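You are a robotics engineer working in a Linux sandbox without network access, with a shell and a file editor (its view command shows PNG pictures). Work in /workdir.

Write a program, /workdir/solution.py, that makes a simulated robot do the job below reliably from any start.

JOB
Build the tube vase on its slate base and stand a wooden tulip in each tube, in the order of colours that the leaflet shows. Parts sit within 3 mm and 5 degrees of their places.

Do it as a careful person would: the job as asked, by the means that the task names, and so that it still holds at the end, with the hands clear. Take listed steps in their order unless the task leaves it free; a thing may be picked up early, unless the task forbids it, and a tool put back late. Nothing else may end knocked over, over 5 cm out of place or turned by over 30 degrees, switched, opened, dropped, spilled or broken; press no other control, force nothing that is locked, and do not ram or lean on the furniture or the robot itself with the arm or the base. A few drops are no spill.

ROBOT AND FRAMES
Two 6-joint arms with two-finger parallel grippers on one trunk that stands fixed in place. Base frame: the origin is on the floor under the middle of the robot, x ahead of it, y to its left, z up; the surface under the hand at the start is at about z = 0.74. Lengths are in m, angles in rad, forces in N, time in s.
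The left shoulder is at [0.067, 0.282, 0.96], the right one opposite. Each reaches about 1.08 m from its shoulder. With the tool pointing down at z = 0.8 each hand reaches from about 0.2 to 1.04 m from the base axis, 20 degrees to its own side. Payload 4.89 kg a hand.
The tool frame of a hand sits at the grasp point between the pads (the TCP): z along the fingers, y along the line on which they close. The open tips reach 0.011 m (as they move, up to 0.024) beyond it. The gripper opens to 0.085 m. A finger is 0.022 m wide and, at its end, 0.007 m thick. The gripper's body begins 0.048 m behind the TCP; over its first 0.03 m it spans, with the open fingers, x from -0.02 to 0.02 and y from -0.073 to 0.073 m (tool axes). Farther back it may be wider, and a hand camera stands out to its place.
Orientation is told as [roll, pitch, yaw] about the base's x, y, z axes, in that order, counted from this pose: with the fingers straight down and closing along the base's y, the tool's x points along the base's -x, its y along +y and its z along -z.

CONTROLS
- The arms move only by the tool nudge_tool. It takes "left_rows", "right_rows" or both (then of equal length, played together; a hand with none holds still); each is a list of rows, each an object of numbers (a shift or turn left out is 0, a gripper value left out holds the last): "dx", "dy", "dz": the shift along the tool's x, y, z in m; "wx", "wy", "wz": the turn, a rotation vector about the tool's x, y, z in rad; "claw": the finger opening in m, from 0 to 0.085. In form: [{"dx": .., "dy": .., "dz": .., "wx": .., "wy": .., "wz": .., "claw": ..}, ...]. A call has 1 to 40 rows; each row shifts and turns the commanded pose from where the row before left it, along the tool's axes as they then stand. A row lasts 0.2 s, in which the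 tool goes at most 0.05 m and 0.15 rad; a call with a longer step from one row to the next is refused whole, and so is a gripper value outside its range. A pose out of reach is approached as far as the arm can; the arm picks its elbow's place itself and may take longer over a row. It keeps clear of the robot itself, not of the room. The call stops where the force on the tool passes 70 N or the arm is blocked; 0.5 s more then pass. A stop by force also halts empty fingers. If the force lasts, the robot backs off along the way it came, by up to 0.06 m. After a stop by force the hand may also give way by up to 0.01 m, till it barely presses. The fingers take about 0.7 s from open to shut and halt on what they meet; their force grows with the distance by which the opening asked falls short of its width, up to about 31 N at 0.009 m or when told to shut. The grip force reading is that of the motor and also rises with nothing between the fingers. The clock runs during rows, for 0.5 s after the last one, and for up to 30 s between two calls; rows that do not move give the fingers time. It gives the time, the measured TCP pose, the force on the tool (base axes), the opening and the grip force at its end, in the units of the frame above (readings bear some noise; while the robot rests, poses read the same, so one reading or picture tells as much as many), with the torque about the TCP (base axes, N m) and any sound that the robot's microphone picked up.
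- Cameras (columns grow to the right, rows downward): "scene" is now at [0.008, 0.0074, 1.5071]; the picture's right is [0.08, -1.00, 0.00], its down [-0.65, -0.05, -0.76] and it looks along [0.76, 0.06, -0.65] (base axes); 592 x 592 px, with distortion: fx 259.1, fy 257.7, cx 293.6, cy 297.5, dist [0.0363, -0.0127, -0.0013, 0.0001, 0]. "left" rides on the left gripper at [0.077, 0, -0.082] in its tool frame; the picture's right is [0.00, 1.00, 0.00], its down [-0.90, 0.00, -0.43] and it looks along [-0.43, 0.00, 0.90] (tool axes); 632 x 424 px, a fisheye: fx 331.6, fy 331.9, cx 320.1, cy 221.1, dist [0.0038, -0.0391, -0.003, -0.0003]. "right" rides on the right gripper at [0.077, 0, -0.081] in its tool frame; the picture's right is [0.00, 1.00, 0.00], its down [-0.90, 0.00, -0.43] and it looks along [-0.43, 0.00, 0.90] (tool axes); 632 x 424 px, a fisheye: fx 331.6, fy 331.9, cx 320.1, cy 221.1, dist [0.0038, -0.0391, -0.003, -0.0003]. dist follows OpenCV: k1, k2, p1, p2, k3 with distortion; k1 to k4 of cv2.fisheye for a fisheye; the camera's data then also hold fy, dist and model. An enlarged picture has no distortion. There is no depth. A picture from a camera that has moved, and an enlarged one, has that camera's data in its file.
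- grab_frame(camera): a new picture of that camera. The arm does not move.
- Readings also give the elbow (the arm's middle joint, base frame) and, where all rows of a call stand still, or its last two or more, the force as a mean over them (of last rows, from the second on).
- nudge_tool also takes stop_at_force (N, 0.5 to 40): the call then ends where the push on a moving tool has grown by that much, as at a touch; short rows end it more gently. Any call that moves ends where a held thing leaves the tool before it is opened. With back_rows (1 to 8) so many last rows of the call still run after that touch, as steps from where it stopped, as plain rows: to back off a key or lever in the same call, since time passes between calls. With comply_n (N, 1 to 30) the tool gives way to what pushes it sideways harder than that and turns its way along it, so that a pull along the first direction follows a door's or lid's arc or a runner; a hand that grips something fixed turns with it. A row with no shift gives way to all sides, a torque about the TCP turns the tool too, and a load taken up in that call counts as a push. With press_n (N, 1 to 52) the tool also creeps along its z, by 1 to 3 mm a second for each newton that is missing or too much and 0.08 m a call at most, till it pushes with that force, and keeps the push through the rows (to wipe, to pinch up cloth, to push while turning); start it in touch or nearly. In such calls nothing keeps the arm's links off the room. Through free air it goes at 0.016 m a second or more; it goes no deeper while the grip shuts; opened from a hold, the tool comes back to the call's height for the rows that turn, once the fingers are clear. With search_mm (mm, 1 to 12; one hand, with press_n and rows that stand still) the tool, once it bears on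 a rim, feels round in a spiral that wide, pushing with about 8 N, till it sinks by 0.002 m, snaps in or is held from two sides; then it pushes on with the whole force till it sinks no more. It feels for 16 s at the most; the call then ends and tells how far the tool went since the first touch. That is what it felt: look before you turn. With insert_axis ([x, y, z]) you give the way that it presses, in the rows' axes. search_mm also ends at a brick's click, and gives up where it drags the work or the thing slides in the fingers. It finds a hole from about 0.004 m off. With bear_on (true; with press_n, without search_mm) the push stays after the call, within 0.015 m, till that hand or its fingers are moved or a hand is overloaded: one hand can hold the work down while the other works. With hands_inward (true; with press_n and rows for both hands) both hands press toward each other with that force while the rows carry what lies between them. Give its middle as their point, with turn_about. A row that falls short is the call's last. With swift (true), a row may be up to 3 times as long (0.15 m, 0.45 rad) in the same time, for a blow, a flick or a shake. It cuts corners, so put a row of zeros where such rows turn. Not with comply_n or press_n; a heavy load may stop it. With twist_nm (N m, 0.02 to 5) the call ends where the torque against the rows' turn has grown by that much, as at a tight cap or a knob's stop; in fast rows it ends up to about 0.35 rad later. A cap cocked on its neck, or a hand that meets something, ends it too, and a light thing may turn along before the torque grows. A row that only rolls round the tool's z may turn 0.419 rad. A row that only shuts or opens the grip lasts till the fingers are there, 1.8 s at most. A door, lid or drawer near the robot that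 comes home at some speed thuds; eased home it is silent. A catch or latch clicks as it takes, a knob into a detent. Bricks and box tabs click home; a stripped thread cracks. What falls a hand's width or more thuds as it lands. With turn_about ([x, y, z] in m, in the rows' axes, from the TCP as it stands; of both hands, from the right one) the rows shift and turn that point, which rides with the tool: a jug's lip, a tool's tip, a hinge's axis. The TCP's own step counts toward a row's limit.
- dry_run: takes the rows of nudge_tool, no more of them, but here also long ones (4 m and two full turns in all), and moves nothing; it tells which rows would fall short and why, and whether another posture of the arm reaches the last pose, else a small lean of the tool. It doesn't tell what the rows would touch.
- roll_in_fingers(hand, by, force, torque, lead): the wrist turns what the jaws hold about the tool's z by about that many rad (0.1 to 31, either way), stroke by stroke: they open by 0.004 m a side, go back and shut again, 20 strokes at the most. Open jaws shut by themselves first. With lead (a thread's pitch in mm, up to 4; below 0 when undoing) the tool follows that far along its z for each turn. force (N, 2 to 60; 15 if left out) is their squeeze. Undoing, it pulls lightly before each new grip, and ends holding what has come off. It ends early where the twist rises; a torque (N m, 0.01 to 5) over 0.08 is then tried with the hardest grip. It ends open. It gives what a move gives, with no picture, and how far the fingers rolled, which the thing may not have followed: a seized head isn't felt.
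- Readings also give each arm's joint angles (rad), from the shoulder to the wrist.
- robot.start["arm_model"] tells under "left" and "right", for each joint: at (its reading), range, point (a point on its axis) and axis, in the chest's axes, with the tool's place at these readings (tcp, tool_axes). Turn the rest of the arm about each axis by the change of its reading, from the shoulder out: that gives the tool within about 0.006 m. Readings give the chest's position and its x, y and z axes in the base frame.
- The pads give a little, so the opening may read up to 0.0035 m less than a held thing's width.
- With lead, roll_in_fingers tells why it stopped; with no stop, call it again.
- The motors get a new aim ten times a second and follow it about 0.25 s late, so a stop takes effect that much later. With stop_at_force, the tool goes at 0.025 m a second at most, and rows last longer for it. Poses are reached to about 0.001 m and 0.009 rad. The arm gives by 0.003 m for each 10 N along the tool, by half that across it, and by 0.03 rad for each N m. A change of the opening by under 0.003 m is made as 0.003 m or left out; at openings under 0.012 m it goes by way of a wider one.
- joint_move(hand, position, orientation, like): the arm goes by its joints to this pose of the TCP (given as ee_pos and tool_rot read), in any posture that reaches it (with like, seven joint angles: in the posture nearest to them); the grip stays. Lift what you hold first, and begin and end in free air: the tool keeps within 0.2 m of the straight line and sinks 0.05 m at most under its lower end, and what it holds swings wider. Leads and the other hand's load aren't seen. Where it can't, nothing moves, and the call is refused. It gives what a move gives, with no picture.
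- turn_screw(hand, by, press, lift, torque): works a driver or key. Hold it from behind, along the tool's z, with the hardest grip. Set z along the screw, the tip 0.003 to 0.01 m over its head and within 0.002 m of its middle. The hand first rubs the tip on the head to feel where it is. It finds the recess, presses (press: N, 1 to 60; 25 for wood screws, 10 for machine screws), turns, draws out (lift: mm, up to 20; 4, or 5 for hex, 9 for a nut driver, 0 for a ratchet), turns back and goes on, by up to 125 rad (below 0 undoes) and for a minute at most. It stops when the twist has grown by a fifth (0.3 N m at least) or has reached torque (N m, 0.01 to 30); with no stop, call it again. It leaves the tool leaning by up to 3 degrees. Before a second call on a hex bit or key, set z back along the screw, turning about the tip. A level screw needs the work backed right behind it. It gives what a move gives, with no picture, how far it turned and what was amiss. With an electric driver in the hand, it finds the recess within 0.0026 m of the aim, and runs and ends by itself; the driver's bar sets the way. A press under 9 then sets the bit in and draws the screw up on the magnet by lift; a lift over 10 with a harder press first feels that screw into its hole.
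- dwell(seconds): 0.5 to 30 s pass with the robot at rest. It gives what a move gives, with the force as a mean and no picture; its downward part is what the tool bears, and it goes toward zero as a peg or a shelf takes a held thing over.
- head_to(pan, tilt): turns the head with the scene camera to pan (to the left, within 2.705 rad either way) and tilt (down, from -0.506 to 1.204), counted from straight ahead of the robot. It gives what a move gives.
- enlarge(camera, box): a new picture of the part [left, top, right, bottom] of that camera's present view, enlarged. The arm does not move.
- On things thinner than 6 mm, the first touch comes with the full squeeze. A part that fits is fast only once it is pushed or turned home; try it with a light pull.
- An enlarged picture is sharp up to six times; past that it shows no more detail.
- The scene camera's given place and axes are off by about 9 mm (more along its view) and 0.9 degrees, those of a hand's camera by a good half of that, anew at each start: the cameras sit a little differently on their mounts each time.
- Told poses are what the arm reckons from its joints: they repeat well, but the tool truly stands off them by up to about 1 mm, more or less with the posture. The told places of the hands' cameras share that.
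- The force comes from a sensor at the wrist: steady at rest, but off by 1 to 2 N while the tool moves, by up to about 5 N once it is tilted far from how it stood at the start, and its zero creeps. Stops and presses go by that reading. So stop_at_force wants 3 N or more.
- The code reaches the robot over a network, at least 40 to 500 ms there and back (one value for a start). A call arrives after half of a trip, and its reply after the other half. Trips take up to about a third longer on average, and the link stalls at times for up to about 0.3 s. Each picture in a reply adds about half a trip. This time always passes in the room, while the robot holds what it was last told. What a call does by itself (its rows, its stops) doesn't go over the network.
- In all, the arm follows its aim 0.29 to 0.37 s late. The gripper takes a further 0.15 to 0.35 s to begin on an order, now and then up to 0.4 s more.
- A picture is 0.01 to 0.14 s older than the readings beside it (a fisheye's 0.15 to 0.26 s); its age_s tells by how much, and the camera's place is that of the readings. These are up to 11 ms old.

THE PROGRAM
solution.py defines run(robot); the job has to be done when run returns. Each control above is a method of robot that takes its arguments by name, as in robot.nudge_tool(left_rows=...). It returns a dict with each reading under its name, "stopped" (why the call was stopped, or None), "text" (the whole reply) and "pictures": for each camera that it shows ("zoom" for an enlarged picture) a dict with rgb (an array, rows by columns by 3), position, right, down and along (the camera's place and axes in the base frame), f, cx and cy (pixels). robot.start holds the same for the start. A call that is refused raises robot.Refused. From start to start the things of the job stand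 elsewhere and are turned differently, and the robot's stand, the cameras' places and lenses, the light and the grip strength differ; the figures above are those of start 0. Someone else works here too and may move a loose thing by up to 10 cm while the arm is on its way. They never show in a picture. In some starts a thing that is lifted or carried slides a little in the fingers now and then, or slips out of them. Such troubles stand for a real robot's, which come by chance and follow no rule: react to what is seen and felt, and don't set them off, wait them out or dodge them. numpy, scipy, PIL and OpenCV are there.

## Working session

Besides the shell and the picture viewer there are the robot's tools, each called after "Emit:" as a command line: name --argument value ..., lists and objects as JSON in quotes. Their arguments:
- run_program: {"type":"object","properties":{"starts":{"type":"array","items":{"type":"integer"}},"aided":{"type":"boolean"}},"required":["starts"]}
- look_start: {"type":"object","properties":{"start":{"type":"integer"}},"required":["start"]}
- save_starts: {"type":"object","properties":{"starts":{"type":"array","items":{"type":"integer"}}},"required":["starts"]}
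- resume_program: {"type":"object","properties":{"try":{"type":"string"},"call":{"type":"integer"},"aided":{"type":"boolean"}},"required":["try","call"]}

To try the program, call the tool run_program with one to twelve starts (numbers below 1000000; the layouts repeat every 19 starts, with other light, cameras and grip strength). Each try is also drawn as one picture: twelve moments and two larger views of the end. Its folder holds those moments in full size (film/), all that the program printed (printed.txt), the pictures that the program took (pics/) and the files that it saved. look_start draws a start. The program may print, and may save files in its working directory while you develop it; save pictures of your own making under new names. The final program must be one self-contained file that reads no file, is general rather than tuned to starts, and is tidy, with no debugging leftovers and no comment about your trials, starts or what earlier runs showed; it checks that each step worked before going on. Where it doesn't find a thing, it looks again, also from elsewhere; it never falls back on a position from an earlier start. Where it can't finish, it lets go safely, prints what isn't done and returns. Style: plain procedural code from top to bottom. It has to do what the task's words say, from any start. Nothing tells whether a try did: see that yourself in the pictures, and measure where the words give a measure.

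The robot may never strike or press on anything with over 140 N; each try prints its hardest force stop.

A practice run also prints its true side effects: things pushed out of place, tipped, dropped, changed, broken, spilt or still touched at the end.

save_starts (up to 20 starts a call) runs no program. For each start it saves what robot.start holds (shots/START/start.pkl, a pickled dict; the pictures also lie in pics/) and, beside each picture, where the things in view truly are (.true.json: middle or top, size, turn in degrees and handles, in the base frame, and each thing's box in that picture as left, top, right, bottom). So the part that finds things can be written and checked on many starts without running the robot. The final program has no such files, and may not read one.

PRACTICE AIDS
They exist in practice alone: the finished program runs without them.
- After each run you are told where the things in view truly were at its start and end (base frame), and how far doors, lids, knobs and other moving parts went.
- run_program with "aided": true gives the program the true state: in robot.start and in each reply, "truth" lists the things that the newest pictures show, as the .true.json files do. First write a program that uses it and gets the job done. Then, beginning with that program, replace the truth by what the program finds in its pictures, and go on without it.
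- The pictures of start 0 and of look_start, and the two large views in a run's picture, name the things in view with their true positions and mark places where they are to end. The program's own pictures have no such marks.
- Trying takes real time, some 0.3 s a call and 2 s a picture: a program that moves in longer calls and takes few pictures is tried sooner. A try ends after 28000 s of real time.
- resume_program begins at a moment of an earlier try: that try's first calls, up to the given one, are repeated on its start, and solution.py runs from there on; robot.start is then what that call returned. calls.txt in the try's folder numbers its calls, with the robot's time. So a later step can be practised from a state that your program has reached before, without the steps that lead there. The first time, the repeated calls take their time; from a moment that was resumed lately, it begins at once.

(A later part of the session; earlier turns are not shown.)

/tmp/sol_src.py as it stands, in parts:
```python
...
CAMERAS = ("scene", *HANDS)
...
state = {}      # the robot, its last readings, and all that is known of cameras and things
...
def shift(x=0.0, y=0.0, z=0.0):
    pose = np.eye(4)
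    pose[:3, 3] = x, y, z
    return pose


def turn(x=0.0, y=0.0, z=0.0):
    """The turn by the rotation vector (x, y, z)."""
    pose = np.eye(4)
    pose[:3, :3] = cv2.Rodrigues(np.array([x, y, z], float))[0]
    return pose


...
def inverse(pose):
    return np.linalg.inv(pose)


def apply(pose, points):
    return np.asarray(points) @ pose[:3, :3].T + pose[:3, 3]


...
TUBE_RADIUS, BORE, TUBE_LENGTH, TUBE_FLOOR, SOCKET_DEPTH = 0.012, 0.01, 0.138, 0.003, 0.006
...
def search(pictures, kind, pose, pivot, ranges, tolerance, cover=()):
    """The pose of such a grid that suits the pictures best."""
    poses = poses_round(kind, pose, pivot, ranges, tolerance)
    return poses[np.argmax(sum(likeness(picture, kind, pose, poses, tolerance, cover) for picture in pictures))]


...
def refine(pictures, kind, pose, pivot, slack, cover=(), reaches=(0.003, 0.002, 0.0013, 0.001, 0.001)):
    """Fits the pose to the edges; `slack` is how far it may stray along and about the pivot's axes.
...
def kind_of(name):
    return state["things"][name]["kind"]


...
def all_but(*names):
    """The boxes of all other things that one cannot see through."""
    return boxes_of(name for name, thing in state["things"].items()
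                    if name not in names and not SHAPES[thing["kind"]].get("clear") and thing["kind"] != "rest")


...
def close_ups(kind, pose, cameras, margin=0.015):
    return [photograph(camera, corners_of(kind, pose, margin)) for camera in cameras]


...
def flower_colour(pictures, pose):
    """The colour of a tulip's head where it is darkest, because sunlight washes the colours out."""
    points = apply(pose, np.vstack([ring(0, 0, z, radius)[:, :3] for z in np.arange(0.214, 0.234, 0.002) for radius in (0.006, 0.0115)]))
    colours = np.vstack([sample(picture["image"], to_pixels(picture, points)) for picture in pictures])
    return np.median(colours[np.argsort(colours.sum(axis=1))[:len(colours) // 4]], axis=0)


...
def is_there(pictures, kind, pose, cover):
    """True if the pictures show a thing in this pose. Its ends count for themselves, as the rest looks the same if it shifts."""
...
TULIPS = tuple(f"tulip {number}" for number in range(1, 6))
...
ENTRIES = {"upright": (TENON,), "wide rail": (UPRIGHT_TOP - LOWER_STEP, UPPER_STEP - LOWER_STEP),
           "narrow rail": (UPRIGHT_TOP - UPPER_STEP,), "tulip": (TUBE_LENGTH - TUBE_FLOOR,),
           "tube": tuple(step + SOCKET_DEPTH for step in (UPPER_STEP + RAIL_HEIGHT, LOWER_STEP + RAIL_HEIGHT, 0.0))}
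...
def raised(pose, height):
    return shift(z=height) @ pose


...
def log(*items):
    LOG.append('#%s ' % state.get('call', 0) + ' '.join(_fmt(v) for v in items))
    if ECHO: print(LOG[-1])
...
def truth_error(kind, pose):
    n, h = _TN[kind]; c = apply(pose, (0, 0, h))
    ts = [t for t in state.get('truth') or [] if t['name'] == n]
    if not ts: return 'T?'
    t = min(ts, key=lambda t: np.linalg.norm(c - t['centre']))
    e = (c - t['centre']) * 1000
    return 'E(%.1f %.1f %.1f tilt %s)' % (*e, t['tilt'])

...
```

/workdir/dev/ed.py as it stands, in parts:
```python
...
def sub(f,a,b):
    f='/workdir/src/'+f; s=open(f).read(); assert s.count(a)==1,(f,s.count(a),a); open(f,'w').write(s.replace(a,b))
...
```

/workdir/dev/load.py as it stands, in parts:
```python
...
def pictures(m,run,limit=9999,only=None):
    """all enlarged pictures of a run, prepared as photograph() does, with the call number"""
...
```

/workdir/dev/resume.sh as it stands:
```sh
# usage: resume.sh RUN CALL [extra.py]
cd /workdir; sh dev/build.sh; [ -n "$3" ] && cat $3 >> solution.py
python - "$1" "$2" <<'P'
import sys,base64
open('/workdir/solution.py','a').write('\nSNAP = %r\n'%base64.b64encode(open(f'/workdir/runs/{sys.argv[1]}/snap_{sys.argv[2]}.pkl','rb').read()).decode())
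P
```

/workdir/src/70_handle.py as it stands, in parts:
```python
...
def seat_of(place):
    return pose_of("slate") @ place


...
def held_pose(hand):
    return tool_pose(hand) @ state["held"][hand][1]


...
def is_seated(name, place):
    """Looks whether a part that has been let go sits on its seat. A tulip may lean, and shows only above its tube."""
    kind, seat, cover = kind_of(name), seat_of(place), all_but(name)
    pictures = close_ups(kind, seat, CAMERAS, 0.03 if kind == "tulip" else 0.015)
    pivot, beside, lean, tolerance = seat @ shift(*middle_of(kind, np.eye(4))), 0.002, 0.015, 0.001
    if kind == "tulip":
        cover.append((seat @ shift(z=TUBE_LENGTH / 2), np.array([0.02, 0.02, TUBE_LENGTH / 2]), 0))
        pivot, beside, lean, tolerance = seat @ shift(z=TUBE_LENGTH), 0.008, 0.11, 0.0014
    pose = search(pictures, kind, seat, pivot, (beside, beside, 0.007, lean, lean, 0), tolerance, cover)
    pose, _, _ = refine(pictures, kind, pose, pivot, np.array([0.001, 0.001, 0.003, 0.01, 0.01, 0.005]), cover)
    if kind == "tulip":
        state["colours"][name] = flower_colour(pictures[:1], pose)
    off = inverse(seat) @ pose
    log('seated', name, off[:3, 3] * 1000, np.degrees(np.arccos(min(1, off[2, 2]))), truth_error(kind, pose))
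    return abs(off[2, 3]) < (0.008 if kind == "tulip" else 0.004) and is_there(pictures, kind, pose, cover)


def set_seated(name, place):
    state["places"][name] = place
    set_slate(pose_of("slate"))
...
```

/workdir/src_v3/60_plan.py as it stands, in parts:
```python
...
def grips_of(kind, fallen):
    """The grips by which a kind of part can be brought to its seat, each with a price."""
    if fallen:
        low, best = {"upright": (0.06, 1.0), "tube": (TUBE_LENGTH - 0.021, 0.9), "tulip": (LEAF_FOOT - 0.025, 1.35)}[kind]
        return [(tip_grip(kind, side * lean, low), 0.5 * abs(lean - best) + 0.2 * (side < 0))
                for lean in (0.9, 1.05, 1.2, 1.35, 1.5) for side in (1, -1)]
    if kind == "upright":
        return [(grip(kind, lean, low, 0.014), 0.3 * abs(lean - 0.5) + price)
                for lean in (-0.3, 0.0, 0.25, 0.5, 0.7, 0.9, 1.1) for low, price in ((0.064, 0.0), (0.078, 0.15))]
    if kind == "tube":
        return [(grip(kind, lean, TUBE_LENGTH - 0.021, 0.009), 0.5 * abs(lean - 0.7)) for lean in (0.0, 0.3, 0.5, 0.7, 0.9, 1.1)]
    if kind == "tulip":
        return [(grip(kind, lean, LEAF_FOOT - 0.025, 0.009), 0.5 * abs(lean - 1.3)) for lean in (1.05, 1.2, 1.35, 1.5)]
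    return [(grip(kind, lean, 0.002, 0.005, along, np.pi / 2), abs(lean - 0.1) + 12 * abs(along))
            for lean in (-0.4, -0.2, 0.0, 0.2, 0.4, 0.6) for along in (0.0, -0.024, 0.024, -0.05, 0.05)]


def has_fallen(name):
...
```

```bash
cd /workdir/dev; cat > /tmp/e.py <<'E'
from ed import *
sub('''    if kind == "tulip":
        state["colours"][name] = flower_colour(pictures[:1], pose)
    off = inverse(seat) @ pose
    log('seated', name, off[:3, 3] * 1000, np.degrees(np.arccos(min(1, off[2, 2]))), truth_error(kind, pose))
    return abs(off[2, 3]) < (0.008 if kind == "tulip" else 0.004) and is_there(pictures, kind, pose, cover)
''','''    off = inverse(seat) @ pose
    log('seated', name, off[:3, 3] * 1000, np.degrees(np.arccos(min(1, off[2, 2]))), truth_error(kind, pose))
    seated = abs(off[2, 3]) < (0.008 if kind == "tulip" else 0.004) and is_there(pictures, kind, pose, cover)
    if seated and kind == "tulip":
        state["colours"][name] = flower_colour(pictures[:1], pose)
    return seated
''')
E
cat ed.py; sed -n 1,200p ../src/60_plan.py
```

```text
import re
def sub(f,a,b):
    f='/workdir/src/'+f; s=open(f).read(); assert s.count(a)==1,(f,s.count(a),a); open(f,'w').write(s.replace(a,b))
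def func(f,name,new):
    """replace the top-level function `name`"""
    f='/workdir/src/'+f; s=open(f).read()
    m=re.search(r'^def %s\(.*?(?=^\S|\Z)'%name,s,re.S|re.M); assert m,name
    m=re.search(r'^def %s\(.*?\n(?=\n\n\S|\n*\Z)'%name,s,re.S|re.M)
    open(f,'w').write(s[:m.start()]+(new.strip('\n')+'\n' if new.strip() else '')+(s[m.end():] if new.strip() else s[m.end():].lstrip('\n')))
# ---------------------------------------------------------------------------------------------
# Choosing the hand and the grip
# ---------------------------------------------------------------------------------------------

CLEAR = 0.03        # the fingers come down on a part, and leave it, straight over this height
CARRY = 0.045       # how far over its place a part is lifted, and how far over its opening it arrives

# For each kind of part: the room beside it for the open fingers, how far over its opening it is lined up,
# the push that seats it, in how many turns about its z it is the same, and the heights over its seat at
# which it enters an opening.
ROOM = {"upright": 0.009, "wide rail": 0.007, "narrow rail": 0.007, "tube": 0.008, "tulip": 0.009}
HOVER = {"upright": 0.008, "wide rail": 0.008, "narrow rail": 0.008, "tube": 0.008, "tulip": 0.018}
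PUSH = {"upright": 14, "wide rail": 14, "narrow rail": 14, "tube": 8, "tulip": 4}
TURNS = {"upright": 2, "wide rail": 2, "narrow rail": 2, "tube": 24, "tulip": 24}
ENTRIES = {"upright": (TENON,), "wide rail": (UPRIGHT_TOP - LOWER_STEP, UPPER_STEP - LOWER_STEP),
           "narrow rail": (UPRIGHT_TOP - UPPER_STEP,), "tulip": (TUBE_LENGTH - TUBE_FLOOR,),
           "tube": tuple(step + SOCKET_DEPTH for step in (UPPER_STEP + RAIL_HEIGHT, LOWER_STEP + RAIL_HEIGHT, 0.0))}


def width_of(kind, held_at):
    """How wide a part is between the fingers."""
    if kind == "upright":
        return 0.012 if abs(held_at[1, 1]) > 0.7 else 0.038
    return {"wide rail": 0.056, "narrow rail": 0.042, "tube": 2 * TUBE_RADIUS, "tulip": 2 * STEM_RADIUS}[kind]


def opening_for(kind, held_at, leaving=False):
    """How far the fingers open round a part; they leave a tulip widely, because it then leans on the rim of its tube."""
    return 0.045 if leaving and kind == "tulip" else width_of(kind, held_at) + 2 * ROOM[kind]


def grip(kind, lean, low, depth, along=0.0, spin=0.0):
    """The tool's pose in a part's frame: the pads reach down to `low`, and `depth` past the part's middle."""
    tips = turn(z=spin) @ shift(along, 0, low + depth * np.cos(lean) + 0.011 * abs(np.sin(lean))) @ turn(y=-lean) @ DOWN
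    return tips @ shift(z=depth - finger_reach(width_of(kind, tips)))


def tip_grip(kind, lean, low):
    """A grip by the very tips, for a part that lies on the table."""
    past = {"upright": 0.004, "tube": 0.0095, "tulip": 0.006}[kind]
    return grip(kind, lean, low, (past - 0.011 * abs(np.cos(lean))) / abs(np.sin(lean)), spin=np.pi / 2 * (kind == "upright"))


def grips_of(kind, fallen):
    """The grips by which a kind of part can be brought to its seat, each with a price."""
    if fallen:
        low, best = {"upright": (0.06, 1.0), "tube": (TUBE_LENGTH - 0.021, 0.9), "tulip": (LEAF_FOOT - 0.025, 1.35)}[kind]
        return [(tip_grip(kind, side * lean, low), 0.5 * abs(lean - best) + 0.2 * (side < 0))
                for lean in (0.9, 1.05, 1.2, 1.35, 1.5) for side in (1, -1)]
    if kind == "upright":
        return [(grip(kind, lean, low, 0.014), 0.3 * abs(lean - 0.5) + price)
                for lean in (-0.3, 0.0, 0.25, 0.5, 0.7, 0.9, 1.1) for low, price in ((0.064, 0.0), (0.078, 0.15))]
    if kind == "tube":
        return [(grip(kind, lean, TUBE_LENGTH - 0.021, 0.009), 0.5 * abs(lean - 0.7)) for lean in (0.0, 0.3, 0.5, 0.7, 0.9, 1.1)]
    if kind == "tulip":
        return [(grip(kind, lean, LEAF_FOOT - 0.025, 0.009), 0.5 * abs(lean - 1.3)) for lean in (1.05, 1.2, 1.35, 1.5)]
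    return [(grip(kind, lean, 0.002, 0.005, along, np.pi / 2), abs(lean - 0.1) + 12 * abs(along))
            for lean in (-0.4, -0.2, 0.0, 0.2, 0.4, 0.6) for along in (0.0, -0.024, 0.024, -0.05, 0.05)]


def has_fallen(name):
    pose = pose_of(name)
    if kind_of(name) == "tulip":
        return apply(pose, (0, 0, 0.13))[2] < state["table"] + 0.024
    return kind_of(name) in SLENDER and pose[2, 2] < 0.7


def raised(pose, height):
    return shift(z=height) @ pose


def last_height(kind, held_at):
    """How far over its seat a part is let go, because lower down the fingers would meet the rim of its opening."""
    if kind not in ("tube", "tulip"):
        return 0.0
    tips = apply(held_at, [(x, 0, finger_reach(width_of(kind, held_at))) for x in (-0.011, 0.011)])
    return max(0.0, ENTRIES[kind][0] + 0.0025 - tips[:, 2].min())


def way_out(hand, tool, opening, boxes, rise):
    """The cost and the end of the best way for empty fingers from a grip: up by `rise`, then up or back."""
    balls, best = gripper_balls(opening), (np.inf, None)
    if crowding(hand, [tool], balls, boxes) < np.inf:
        for share in (0.0, 0.5, 1.0) if rise else (1.0,):
            end = shift(*0.08 * unit(np.array([0, 0, 1 - share]) - share * tool[:3, 2])) @ raised(tool, rise)
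            cost = crowding(hand, way_through([tool, raised(tool, rise), end], 0.025), balls, boxes) + 0.1 * abs(share - 0.5)
            best = min(best, (cost, end), key=lambda way: way[0])
    return best


def awkwardness(hand, tool):
    """A small price for a wrist that is turned away from the way the arm comes."""
    outward = tool[:2, 3] - state["shoulder"][hand][:2]
    return 0.08 * (lean_and_spin(tool)[1] - np.arctan2(outward[1], outward[0])) ** 2


def best_pick(hand, name, held_at, boxes):
    """The cost, the grip in the part's frame and the stand-off pose for taking a part by one of its like grips.
    A grip that has been tried before costs more."""
    kind, options = kind_of(name), [(np.inf, None, None)]
    for step in range(TURNS[kind]):
        turned = turn(z=2 * np.pi * step / TURNS[kind]) @ held_at
        tool = pose_of(name) @ turned
        if tool[2, 2] < -0.3:
            cost, stand_off = way_out(hand, tool, opening_for(kind, held_at), boxes, CLEAR)
            cost += sum(apart(tool, tried) < 0.012 and angle_between(tool, tried) < 0.2 for tried in state["tried"])
            options.append((cost + awkwardness(hand, tool) + 5 * tool[2, 1] ** 2, turned, stand_off))
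    return min(options, key=lambda option: option[0])


def best_place(hand, kind, held_at, seat, boxes):
    """The cost, the turn of the part about its z and the way out, for setting it on its seat by this grip."""
    options = [(np.inf, None, None)]
    for step in range(TURNS[kind]):
        spin = turn(z=2 * np.pi * step / TURNS[kind])
        tool = seat @ spin @ held_at
        last = raised(tool, last_height(kind, held_at))
        way = way_through([last, raised(tool, ENTRIES[kind][0] + CARRY)], 0.025)
        cost = crowding(hand, way, gripper_balls(width_of(kind, held_at)), boxes)
        if cost < np.inf:
            leaving, stand_off = way_out(hand, last, opening_for(kind, held_at, leaving=True), boxes, 0.0 if kind == "tulip" else CLEAR)
            options.append((cost + leaving / 2 + awkwardness(hand, tool), spin, stand_off))
    return min(options, key=lambda option: option[0])


def best_plan(names, seat):
    """The part of these, the hand, the grip and the stand-off pose that bring it to its seat with the most room."""
    best, least, kind = None, np.inf, kind_of(names[0])
    for fallen in {has_fallen(name) for name in names}:
        for hand, (held_at, price) in itertools.product(HANDS, grips_of(kind, fallen)):
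            if price < least:
                price += best_place(hand, kind, held_at, seat, obstacles(names if len(names) == 1 else ()))[0]
            for name in names:
                if price < least and has_fallen(name) == fallen:
                    cost, turned, stand_off = best_pick(hand, name, held_at, obstacles([name]))
                    if price + cost < least:
                        best, least = (name, hand, turned, stand_off), price + cost
    log('plan', least, best and best[:2], best and lean_and_spin(pose_of(best[0]) @ best[2]))
    return best




def best_rescue(names):
    """A plan for merely getting hold of one of these parts, where none can go straight to its seat."""
    kind, options = kind_of(names[0]), [(np.inf, None)]
    lows = {"upright": (0.042, 0.066), "tube": (0.005, 0.03, 0.06, 0.09, 0.115), "tulip": (0.04, 0.08, 0.12)}.get(kind, ())
    for name, hand, low, slant, side in itertools.product(names, HANDS, lows, np.arange(-0.9, 1.0, 0.3), (1, -1)):
        cost, turned, stand_off = best_pick(hand, name, tip_grip(kind, side * (np.pi / 2 + slant), low), obstacles([name]))
        options.append((cost + 0.3 * abs(slant) + 3 * abs(low - np.mean(lows)), (name, hand, turned, stand_off)))
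    log('rescue', min(option[0] for option in options))
    return min(options, key=lambda option: option[0])[1]


def free_spots():
    """Places on the table where the kit lay, before the block and the slate, and on top of these two."""
    tops = [apply(pose_of(name), (0, 0, SHAPES[name]["height"])) for name in ("block", "slate")]
    return tops + [np.array([state["near bound"] + ahead, y, state["table"]]) for ahead in (0.03, 0.08, 0.13)
                   for y in np.arange(tops[0][1] - 0.05, tops[1][1] + 0.11, 0.05)]


def propped(pose, angle):
    """A lying tulip's pose with its head lifted by this angle, or its foot if the angle is below zero."""
    end = shift(*apply(pose, (0, 0, HEAD_MIDDLE if angle < 0 else 0.0)))
    return end @ turn(*angle * unit(np.cross(pose[:3, 2], (0, 0, 1)))) @ inverse(end) @ pose


def best_spot(hand, rest, angle, boxes):
    """The cost, the part's pose, the tool's and the stand-off pose for resting the held part like this on free ground."""
    name, hold = state["held"][hand]
    kind, load, best = kind_of(name), part_balls(kind_of(name)), (np.inf, None, None, None)
    spins = [rest @ turn(z=2 * np.pi * step / TURNS[kind]) for step in range(TURNS[kind])]
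    rest = min(spins, key=lambda pose: round((propped(pose, angle) @ inverse(hold))[2, 2], 3))
    for part in [shift(*place) @ rest for place in free_spots()]:
        tool = propped(part, angle) @ inverse(hold)
        if tool[2, 2] < -0.3 and corners_of(kind, part)[:, 0].min() > state["near bound"] - 0.005:
            cost = awkwardness(hand, tool) + 0.5 * (part[2, 2] < 0.7)
            cost += crowding(hand, [raised(tool, 0.008)], np.c_[apply(hold, load[:, :3]), load[:, 3]], boxes, room=0.03)
            if cost < best[0]:
                leaving, stand_off = way_out(hand, tool, finger_gap(hand) + 2 * ROOM[kind], boxes, CLEAR)
                best = min(best, (cost + leaving, part, tool, stand_off), key=lambda option: option[0])
    return best


def ways_to_rest(hand):
    """The part's pose, the tool's and the stand-off pose for putting the held part down, the best first.
    A tulip that has swung in the fingers may be let go as soon as one of its ends is down."""
    (name, hold), boxes, options = state["held"][hand], obstacles(), []
    kind, (origin, taken_at) = kind_of(name), state["taken from"][name]
    for angle in (0.0, -0.15, 0.15, -0.3, 0.3, -0.6, 0.6) if kind == "tulip" else (0.0,):
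        tool = propped(origin, angle) @ inverse(hold)
        cost, stand_off = way_out(hand, tool, finger_gap(hand) + 2 * ROOM[kind], boxes, CLEAR)
        found = [(cost - 3, origin, tool, stand_off)] + [best_spot(hand, rest, angle, boxes) for rest in rests_of(kind, 30)]
        options += [(cost + 3 * abs(angle), *way) for cost, *way in found if cost < np.inf]
    options.sort(key=lambda option: option[0])
    log('rests', [round(option[0], 1) for option in options[:12]])
    return [option[1:] for option in options[:12]] + [(origin, taken_at, raised(taken_at, 0.08))]
```

```bash
cd /workdir/dev; sed -i "s/^sub('''/sub('70_handle.py','''/" /tmp/e.py; PYTHONPATH=. python /tmp/e.py; cd /workdir; cat > /tmp/x4.py <<'E'

TILTS=[(0.033,0),(0,0.033),(-0.033,0),(0,-0.033),(0.033,0)]
def tilt_now():
    n=sum(kind_of(x)=='tulip' for x in state['places']); return turn(*TILTS[n%5],0)
def over_seat(hand, place, spin, height):
    name, hold = state["held"][hand]
    return raised(seat_of(place) @ tilt_now() @ spin @ inverse(hold), ENTRIES[kind_of(name)][0] + height)
_m=misfit
def misfit(hand, seat):
    off=inverse(seat)@held_pose(hand); log('held foot',off[:3,3]*1000,np.degrees(off[:2,2]))
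    return _m(hand, seat@tilt_now())
def fine(name,place):
    seat=seat_of(place); cover=all_but(name)
    pictures=close_ups('tulip',seat,CAMERAS,0.03)
    pivot=seat@shift(z=TUBE_LENGTH)
    pose=search(pictures,'tulip',seat,pivot,(0.008,0.008,0.002,0.1,0.1,0),0.001,cover)
    pose,share,_=refine(pictures,'tulip',pose,pivot,np.array([0.002,0.002,0.002,0.02,0.02,0]),cover)
    off=inverse(seat)@pose
    t=min([t for t in state['truth'] if t['name']=='wooden tulip'],key=lambda t:np.linalg.norm(np.array(t['centre'])-apply(seat,(0,0,0.124))))
    log('FINE',name,'foot',off[:2,3]*1000,'lean',np.degrees(off[:2,2]),'true middle',(apply(inverse(seat),t['centre']))[:2]*1000,'true tilt',t['tilt'])
_a=assemble
def assemble(hand,place):
    name=state['held'][hand][0]
    _a(hand,place); fine(name,place)
    state['readings']=state['robot'].dwell(seconds=20); fine(name,place)
_b=build
def build():
    _b()
    for n in TULIPS: fine(n,state['places'][n])
E
sh dev/resume.sh 023_start107 457 /tmp/x4.py
```

```text
(no output)
```

Emit:
resume_program --try "023_start107" --call 457 --aided true

```text
start 107: the program ran to its end; ended at 1836 s after 476 calls; force stops 21, the hardest at 110 N; side effects: none; picture: runs/033_start107/film.png
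truly, at the start (base frame, m): slate base middle [0.805, 0.008, 0.752], turned -93.0 degrees; oak upright middle [0.733, -0.255, 0.822], turned -90.0 degrees; oak upright middle [0.733, -0.335, 0.822], turned -90.0 degrees; wide rail middle [0.577, -0.002, 0.746], turned -95.0 degrees; narrow rail middle [0.684, -0.012, 0.746], turned -78.0 degrees; glass tube middle [0.622, -0.236, 0.809], turned 9.0 degrees; wooden tulip middle [0.75, 0.314, 0.77], turned -90.0 degrees; glass tube middle [0.923, -0.242, 0.809], turned 168.0 degrees; wooden tulip middle [0.75, 0.214, 0.77], turned -90.0 degrees; glass tube middle [0.586, -0.338, 0.809], turned 139.0 degrees; wooden tulip middle [0.751, 0.414, 0.77], turned -90.0 degrees; glass tube middle [0.568, -0.206, 0.809], turned 137.0 degrees; wooden tulip middle [0.75, 0.264, 0.77], turned -90.0 degrees; glass tube middle [0.897, -0.389, 0.809], turned 103.0 degrees; wooden tulip middle [0.75, 0.364, 0.77], turned -90.0 degrees; tube block middle [0.765, -0.315, 0.756], turned -90.0 degrees
truly, at the end (base frame, m): slate base middle [0.805, 0.008, 0.752], turned -93.0 degrees; oak upright middle [0.798, -0.125, 0.814], turned -93.0 degrees; oak upright middle [0.812, 0.142, 0.814], turned -93.0 degrees; wide rail middle [0.805, 0.009, 0.806], turned -93.0 degrees; narrow rail middle [0.805, 0.009, 0.866], turned -93.0 degrees; glass tube middle [0.805, 0.009, 0.827], turned 82.0 degrees; wooden tulip middle [0.815, 0.105, 0.886], turned -113.0 degrees; glass tube middle [0.807, 0.056, 0.827], turned -150.0 degrees; wooden tulip middle [0.803, 0.054, 0.886], turned -44.0 degrees; glass tube middle [0.8, -0.087, 0.827], turned 120.0 degrees; wooden tulip middle [0.806, 0.013, 0.886], turned -119.0 degrees; glass tube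 middle [0.803, -0.04, 0.827], turned -151.0 degrees; wooden tulip middle [0.807, -0.043, 0.886], turned -67.0 degrees; glass tube middle [0.811, 0.104, 0.827], turned 159.0 degrees; wooden tulip middle [0.799, -0.083, 0.886], turned -82.0 degrees; dipping dish middle [0.676, -0.516, 0.756], turned 180.0 degrees
re from after the stop); the commanded pose is now the measured one.
Trouble: the left hand was stopped: stopped in row 5 (left hand): the force on the tool passed its limit at 79 N (the readings are from after the stop); the commanded pose is now the measured one.
Trouble: the left hand was stopped: stopped in row 4 (left hand): the force on the tool passed its limit at 70 N (the readings are from after the stop); the commanded pose is now the measured one.
Trouble: the left hand was stopped: stopped in row 5 (left hand): the force on the tool passed its limit at 80 N (the readings are from after the stop); the commanded pose is now the measured one.
Trouble: the left hand was stopped: stopped in row 5 (left hand): the force on the tool passed its limit at 80 N (the readings are from after the stop); the commanded pose is now the measured one.
Trouble: the left hand was stopped: stopped in row 5 (left hand): the force on the tool passed its limit at 101 N (the readings are from after the stop); the commanded pose is now the measured one.
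Trouble: the left hand was stopped: stopped in row 6 (left hand): the force on the tool passed its limit at 100 N (the readings are from after the stop); the commanded pose is now the measured one.
Trouble: the left hand was stopped: stopped in row 6 (left hand): the force on the tool passed its limit at 101 N (the readings are from after the stop); the commanded pose is now the measured one.
Trouble: the left hand was stopped: stopped in row 5 (left hand): the force on the tool passed its limit at 81 N (the readings are from after the stop); the commanded pose is now the measured one.
Trouble: the left hand was stopped: stopped in row 5 (left hand): the force on the tool passed its limit at 81 N (the readings are from after the stop); the commanded pose is now the measured one.
Trouble: the left hand was stopped: stopped in row 4 (left hand): the force on the tool passed its limit at 70 N (the readings are from after the stop); the commanded pose is now the measured one.
Trouble: the left hand was stopped: stopped in row 6 (left hand): the force on the tool passed its limit at 110 N (the readings are from after the stop); the commanded pose is now the measured one.
Trouble: the left hand was stopped: stopped in row 5 (left hand): the force on the tool passed its limit at 70 N (the readings are from after the stop); the commanded pose is now the measured one.
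Trouble: the tulip 1 does not lie in the fingers as it should.
```

```bash
cd /workdir; grep -E "FINE|held foot|TROUBLE|lowered" runs/033_start107/log.txt | cut -c1-220
```

```text
#36 held foot [-0.3624 0.649 18.91] [-0.0393 -2.188]
#36 lowered [-0.4553 -0.0354] [1.323 -0.562 5.234] [-1.3 1.6 -0.6] False
#38 held foot [0.5862 0.5968 15.99] [-0.1794 -2.178]
#46 FINE tulip 2 foot [1.201 -3.478] lean [-1.127 4.046] true middle [-1.086 4.297] true tilt 4
#50 FINE tulip 2 foot [1.091 -3.324] lean [-1.089 3.986] true middle [-1.086 4.297] true tilt 4
#75 TROUBLE the tulip 3 does not lie in the fingers as it should
#79 TROUBLE the left hand was stopped: stopped in row 24 (left hand): the force on the tool passed its limit at 84 N (the readings are from after the stop); the commanded pose is now the measured one
#83 TROUBLE the left hand was stopped: stopped in row 5 (left hand): the force on the tool passed its limit at 99 N (the readings are from after the stop); the commanded pose is now the measured one
#87 TROUBLE the left hand was stopped: stopped in row 4 (left hand): the force on the tool passed its limit at 70 N (the readings are from after the stop); the commanded pose is now the measured one
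#91 TROUBLE the left hand was stopped: stopped in row 5 (left hand): the force on the tool passed its limit at 100 N (the readings are from after the stop); the commanded pose is now the measured one
#95 TROUBLE the left hand was stopped: stopped in row 4 (left hand): the force on the tool passed its limit at 70 N (the readings are from after the stop); the commanded pose is now the measured one
#99 TROUBLE the left hand was stopped: stopped in row 5 (left hand): the force on the tool passed its limit at 101 N (the readings are from after the stop); the commanded pose is now the measured one
#103 TROUBLE the left hand was stopped: stopped in row 5 (left hand): the force on the tool passed its limit at 78 N (the readings are from after the stop); the commanded pose is now the measured one
#107 TROUBLE the left hand was stopped: stopped in row 5 (left hand): the force on the tool passed its limit at 102 N (the readings are from after the stop); the commanded pose is now the measured one
#111 TROUBLE the left hand was stopped: stopped in row 4 (left hand): the force on the tool passed its limit at 70 N (the readings are from after the stop); the commanded pose is now the measured one
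#115 TROUBLE the left hand was stopped: stopped in row 5 (left hand): the force on the tool passed its limit at 79 N (the readings are from after the stop); the commanded pose is now the measured one
#119 TROUBLE the left hand was stopped: stopped in row 4 (left hand): the force on the tool passed its limit at 70 N (the readings are from after the stop); the commanded pose is now the measured one
#123 TROUBLE the left hand was stopped: stopped in row 5 (left hand): the force on the tool passed its limit at 80 N (the readings are from after the stop); the commanded pose is now the measured one
#127 TROUBLE the left hand was stopped: stopped in row 5 (left hand): the force on the tool passed its limit at 80 N (the readings are from after the stop); the commanded pose is now the measured one
#131 TROUBLE the left hand was stopped: stopped in row 5 (left hand): the force on the tool passed its limit at 101 N (the readings are from after the stop); the commanded pose is now the measured one
#135 TROUBLE the left hand was stopped: stopped in row 6 (left hand): the force on the tool passed its limit at 100 N (the readings are from after the stop); the commanded pose is now the measured one
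#139 TROUBLE the left hand was stopped: stopped in row 6 (left hand): the force on the tool passed its limit at 101 N (the readings are from after the stop); the commanded pose is now the measured one
#143 TROUBLE the left hand was stopped: stopped in row 5 (left hand): the force on the tool passed its limit at 81 N (the readings are from after the stop); the commanded pose is now the measured one
#147 TROUBLE the left hand was stopped: stopped in row 5 (left hand): the force on the tool passed its limit at 81 N (the readings are from after the stop); the commanded pose is now the measured one
#151 TROUBLE the left hand was stopped: stopped in row 4 (left hand): the force on the tool passed its limit at 70 N (the readings are from after the stop); the commanded pose is now the measured one
#155 TROUBLE the left hand was stopped: stopped in row 6 (left hand): the force on the tool passed its limit at 110 N (the readings are from after the stop); the commanded pose is now the measured one
#159 TROUBLE the left hand was stopped: stopped in row 5 (left hand): the force on the tool passed its limit at 70 N (the readings are from after the stop); the commanded pose is now the measured one
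#232 held foot [-1.105 0.7769 20.11] [1.882 0.2226]
#232 lowered [-1.066 1.315] [1.931 -0.8793 3.888] [-2 1 -0.9] False
#234 held foot [-1.131 1.018 18.9] [0.9978 0.5129]
#242 FINE tulip 3 foot [0.0617 -0.0075] lean [2.215 -1.273] true middle [4.73 -3.884] true tilt 4
#246 FINE tulip 3 foot [0.0225 -0.0122] lean [2.224 -1.274] true middle [4.73 -3.884] true tilt 4
#281 held foot [-1.813 0.0555 18.95] [0.2592 1.888]
#281 lowered [-1.194 0.1219] [1.9 0.5724 4.524] [-1.8 1.4 -1.2] False
#283 held foot [-1.572 -0.3561 19.27] [0.2894 1.895]
#291 FINE tulip 4 foot [-1.497 -4.99] lean [1.457 4.251] true middle [0.5562 3.878] true tilt 4
#295 FINE tulip 4 foot [-1.457 -4.941] lean [1.446 4.238] true middle [0.5562 3.878] true tilt 4
#316 TROUBLE the tulip 1 does not lie in the fingers as it should
#376 held foot [1.338 -0.0286 17.17] [-1.952 0.0128]
#376 lowered [1.202 -0.0274] [1.904 0.48 1.094] [-1.7 1.7 -1.4] False
#378 held foot [1.785 -0.0495 18.48] [-2.368 0.119]
#386 FINE tulip 1 foot [4.747 3.241] lean [-4.096 -2.429] true middle [-4.203 -2.126] true tilt 4
#390 FINE tulip 1 foot [4.713 3.278] lean [-4.095 -2.444] true middle [-4.203 -2.126] true tilt 4
#425 held foot [0.0706 0.345 22.17] [-0.0685 -1.923]
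#425 lowered [-0.0858 0.2575] [1.079 0.0838 1.323] [-1.7 1.1 -1.5] False
#427 held foot [-2.218 1.354 20.73] [0.4314 -2.225]
#435 FINE tulip 5 foot [-2.022 -1.772] lean [3.111 1.536] true middle [5.085 0.5128] true tilt 4
#439 FINE tulip 5 foot [-1.975 -1.822] lean [3.099 1.555] true middle [5.085 0.5128] true tilt 4
#464 FINE tulip 1 foot [3.945 2.342] lean [-3.798 -1.864] true middle [-4.77 -2.967] true tilt 4
#467 FINE tulip 2 foot [1.506 -4.758] lean [-0.8975 4.267] true middle [-1.153 4.022] true tilt 4
#470 FINE tulip 3 foot [-0.8974 0.8147] lean [2.656 -1.433] true middle [4.612 -3.595] true tilt 4
#473 FINE tulip 4 foot [-0.1582 -4.414] lean [1.057 4.133] true middle [0.5032 4.263] true tilt 4
#476 FINE tulip 5 foot [-3.592 -1.191] lean [4.196 1.223] true middle [4.379 0.621] true tilt 4
```

```bash
cd /workdir; awk '/^#50 FINE/{f=1} f' runs/033_start107/log.txt | grep -v "there " | cut -c1-330 | head -50; echo ....; awk '/^#159 TROUBLE/{f=1} f' runs/033_start107/log.txt | grep -v "there " | cut -c1-250 | head -30
```

```text
#50 FINE tulip 2 foot [1.091 -3.324] lean [-1.089 3.986] true middle [-1.086 4.297] true tilt 4
#50 snapshot
#50 colours [0 0 0 0]
#50 plan 0.706 (tulip 3 left) ([0.0002 0.2213 0] -0.001049)
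#53 spot tulip 3 [-1.359 -0.6342 0.0008 -0 0 -8.043] E(-1.3 0.1 -1.9 tilt 90)
#58 spot tulip 3 [0.716 0.2082 0.003 0 -0.0007 -0.1267] E(-0.6 0.3 -1.9 tilt 90)
#63 down [-0.1832 0.1499 -0.0931] False
#64 gap 0.0077 28.2 [0.5 0.4 0.4]
#68 hold tulip 3 [0.0101 -0.1969 1.108 -0.0007 5.376 -0.1936] [1.108 0.9635] E(-0.5 0.6 -1.3 tilt 90) E(-0.5 0.4 -0.1 tilt 90)
#68 place 0.6502 ([-0.4183 -1.283 0] -0.3147)
#72 hold tulip 3 [-9.752 0.0782 25.77 0.4252 241.2 -0.0841] [-0.1441 -0.0609] E(-1.7 1.5 0.0 tilt 75) E(-12.9 5.2 26.4 tilt 75)
#75 far hold [-76.75 -2.312 64.28 5.806 -1028 3.332] [-1 0.08 0.04 0.05 0.03 -0.01 -0.02 0.01] E(-65.0 20.4 70.2 tilt 75)
#75 TROUBLE the tulip 3 does not lie in the fingers as it should
#78 rests [-2.9 -2.6 -2.3 -2.1 -1.2 1.4 1.5 1.5 1.6 1.6 1.6 1.7]
#78 plan 1.212 (tulip 3 left) ([-0.2554 0.2262 0] -0.03833)
#78 put down tulip 3 False [0.7494 0.2643 0.7681] [1 -0.0092 -0.0005] ([0.002 0.2216 0] -0.009015) 0.045
   #79 t=1010 stopped in row 24 (left hand): the force on the tool passed its limit at 84 N (the readings are from after the stop); the commanded pose is now the measured one
#79 TROUBLE the left hand was stopped: stopped in row 24 (left hand): the force on the tool passed its limit at 84 N (the readings are from after the stop); the commanded pose is now the measured one
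#82 rests [-2.9 -2.6 -2.3 -2.1 -1.2 1.4 1.5 1.5 1.6 1.6 1.6 1.7]
#82 plan 1.212 (tulip 3 left) ([-0.2554 0.2262 0] -0.03833)
#82 put down tulip 3 False [0.7494 0.2643 0.7681] [1 -0.0092 -0.0005] ([0.002 0.2216 0] -0.009015) 0.045
   #83 t=1020 stopped in row 5 (left hand): the force on the tool passed its limit at 99 N (the readings are from after the stop); the commanded pose is now the measured one
#83 TROUBLE the left hand was stopped: stopped in row 5 (left hand): the force on the tool passed its limit at 99 N (the readings are from after the stop); the commanded pose is now the measured one
#86 rests [-2.9 -2.6 -2.3 -2.1 -1.2 1.4 1.5 1.5 1.6 1.6 1.6 1.7]
#86 plan 1.212 (tulip 3 left) ([-0.2554 0.2262 0] -0.03833)
#86 put down tulip 3 False [0.7494 0.2643 0.7681] [1 -0.0092 -0.0005] ([0.002 0.2216 0] -0.009015) 0.045
   #87 t=1029 stopped in row 4 (left hand): the force on the tool passed its limit at 70 N (the readings are from after the stop); the commanded pose is now the measured one
#87 TROUBLE the left hand was stopped: stopped in row 4 (left hand): the force on the tool passed its limit at 70 N (the readings are from after the stop); the commanded pose is now the measured one
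#90 rests [-2.9 -2.6 -2.3 -2.1 -1.2 1.4 1.5 1.5 1.6 1.6 1.6 1.7]
#90 plan 1.212 (tulip 3 left) ([-0.2554 0.2262 0] -0.03833)
#90 put down tulip 3 False [0.7494 0.2643 0.7681] [1 -0.0092 -0.0005] ([0.002 0.2216 0] -0.009015) 0.045
   #91 t=1039 stopped in row 5 (left hand): the force on the tool passed its limit at 100 N (the readings are from after the stop); the commanded pose is now the measured one
#91 TROUBLE the left hand was stopped: stopped in row 5 (left hand): the force on the tool passed its limit at 100 N (the readings are from after the stop); the commanded pose is now the measured one
#94 rests [-2.9 -2.6 -2.3 -2.1 -1.2 1.4 1.5 1.5 1.6 1.6 1.6 1.7]
#94 plan 1.212 (tulip 3 left) ([-0.2554 0.2262 0] -0.03833)
#94 put down tulip 3 False [0.7494 0.2643 0.7681] [1 -0.0092 -0.0005] ([0.002 0.2216 0] -0.009015) 0.045
   #95 t=1048 stopped in row 4 (left hand): the force on the tool passed its limit at 70 N (the readings are from after the stop); the commanded pose is now the measured one
#95 TROUBLE the left hand was stopped: stopped in row 4 (left hand): the force on the tool passed its limit at 70 N (the readings are from after the stop); the commanded pose is now the measured one
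#98 rests [-2.9 -2.6 -2.3 -2.1 -1.2 1.4 1.5 1.5 1.6 1.6 1.6 1.7]
#98 plan 1.212 (tulip 3 left) ([-0.2554 0.2262 0] -0.03833)
#98 put down tulip 3 False [0.7494 0.2643 0.7681] [1 -0.0092 -0.0005] ([0.002 0.2216 0] -0.009015) 0.045
   #99 t=1058 stopped in row 5 (left hand): the force on the tool passed its limit at 101 N (the readings are from after the stop); the commanded pose is now the measured one
#99 TROUBLE the left hand was stopped: stopped in row 5 (left hand): the force on the tool passed its limit at 101 N (the readings are from after the stop); the commanded pose is now the measured one
#102 rests [-2.9 -2.6 -2.3 -2.1 -1.2 1.4 1.5 1.5 1.6 1.6 1.6 1.7]
#102 plan 1.212 (tulip 3 left) ([-0.2554 0.2262 0] -0.03833)
#102 put down tulip 3 False [0.7494 0.2643 0.7681] [1 -0.0092 -0.0005] ([0.002 0.2216 0] -0.009015) 0.045
   #103 t=1068 stopped in row 5 (left hand): the force on the tool passed its limit at 78 N (the readings are from after the stop); the commanded pose is now the measured one
#103 TROUBLE the left hand was stopped: stopped in row 5 (left hand): the force on the tool passed its limit at 78 N (the readings are from after the stop); the commanded pose is now the measured one
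#106 rests [-2.9 -2.6 -2.3 -2.1 -1.2 1.4 1.5 1.5 1.6 1.6 1.6 1.7]
#106 plan 1.212 (tulip 3 left) ([-0.2554 0.2262 0] -0.03833)
....
#159 TROUBLE the left hand was stopped: stopped in row 5 (left hand): the force on the tool passed its limit at 70 N (the readings are from after the stop); the commanded pose is now the measured one
#162 rests [-2.9 -2.6 -2.3 -2.1 -1.2 1.4 1.5 1.5 1.6 1.6 1.6 1.7]
#162 plan 1.212 (tulip 3 left) ([-0.2554 0.2262 0] -0.03833)
#162 put down tulip 3 False [0.7494 0.2643 0.7681] [1 -0.0092 -0.0005] ([0.002 0.2216 0] -0.009015) 0.045
   #164 t=1214 stopped in row 4 (left hand): force
#164 put [-1.02 0.7503 42.99] [0.6 0 0.3]
   #165 t=1216 heard: thud
#167 astray 0.005595 0.008602
#170 spot slate [0.5525 0.2637 0.0514 0.002 0.0027 -2.739] E(0.5 0.7 -0.3 tilt 0)
#173 seated tulip 2 [1.295 -3.798 0.3744] 4.124 E(0.9 0.9 -0.8 tilt 4)
#176 spot tulip 1 [4.913 -3.354 0.0157 -0.0003 0.0035 22.6] E(-9.6 1.2 -1.6 tilt 90)
#179 spot tulip 3 [-3.348 1.468 -0.0023 -0 0.0081 -9.417] E(23.0 0.5 -4.9 tilt 95)
#182 spot tulip 4 [5.362 -4.141 0.0188 -0.0005 0.0014 34.34] E(-3.0 1.6 -1.4 tilt 90)
#185 spot tulip 5 [3.769 -3.756 -0.0052 0.0001 -0.0009 26.73] E(-8.2 0.6 -1.4 tilt 90)
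#190 leads tulip ((0.32 E(0.1 1.7 1.6 tilt 95)) (0.29 E(0.1 0.1 2.3 tilt 95)) (0.26 E(-5.1 0.6 2.7 tilt 95)) (0.25 E(10.2 1.5 -0.9 tilt 95)) (0.2 E(-44.8 3.2 1.9 tilt 95)) (0.19 E(-43.6 2.5 2.1 tilt 95)) (0.16 E(-7.6 1.3 0.5 tilt 90)) (0.13 E(0.3 1.4
#196 examined tulip [0.722 0.2661 0.7742] [0.9967 -0.0201 -0.0784] 0.2629 E(-1.0 1.1 1.2 tilt 95)
#198 snapshot
#198 colours [0 0 0 0]
#198 plan 0.6353 (tulip 3 left) ([0.0043 0.2992 0] -0.02025)
#200 spot tulip 3 [0.3583 0.0897 0.003 -0 -0.0001 11.16] E(-0.7 1.4 1.2 tilt 95)
#205 spot tulip 3 [-2.069 -0.3815 0.0026 -0 -0.0005 -8.79] E(-2.8 0.8 1.2 tilt 95)
#210 down [0.6228 0.0761 0.0323] False
#211 gap 0.0077 28.6 [0.7 -0.5 0.9]
#215 hold tulip 3 [3.563 -0.1544 -2.049 -0.2306 23.71 -2.249] [1.115 0.9651] E(-3.3 0.9 1.9 tilt 95) E(0.3 0.7 0.1 tilt 95)
#215 place 0.6008 ([-0.4311 -1.309 0] -0.3157)
#219 hold tulip 3 [-1.723 0.2316 -1.215 0.6284 -9.701 -0.0176] [0.833 0.7243] E(0.4 0.8 0.4 tilt 1) E(-1.1 1.5 -0.8 tilt 1)
#220 watch 1.245 [0.7668 -0.2136 1.053] ([0.7833 -0.6216 0] 1.107e-17)
#223   side [0.0161 0.1143 -0.7316] 0.2801
#223 hold tulip 3 [1.916 -0.1204 3.467 -0.0505 13.39 -0.0017] [0.6642 0.5777] E(-0.5 1.1 -0.4 tilt 2) E(1.1 0.4 3.0 tilt 2)
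#225 vase [-0.3738 0.2829 -0.0139 -0.0095 -0.0264 2.927] E(0.0 1.0 -0.4 tilt 0)
```

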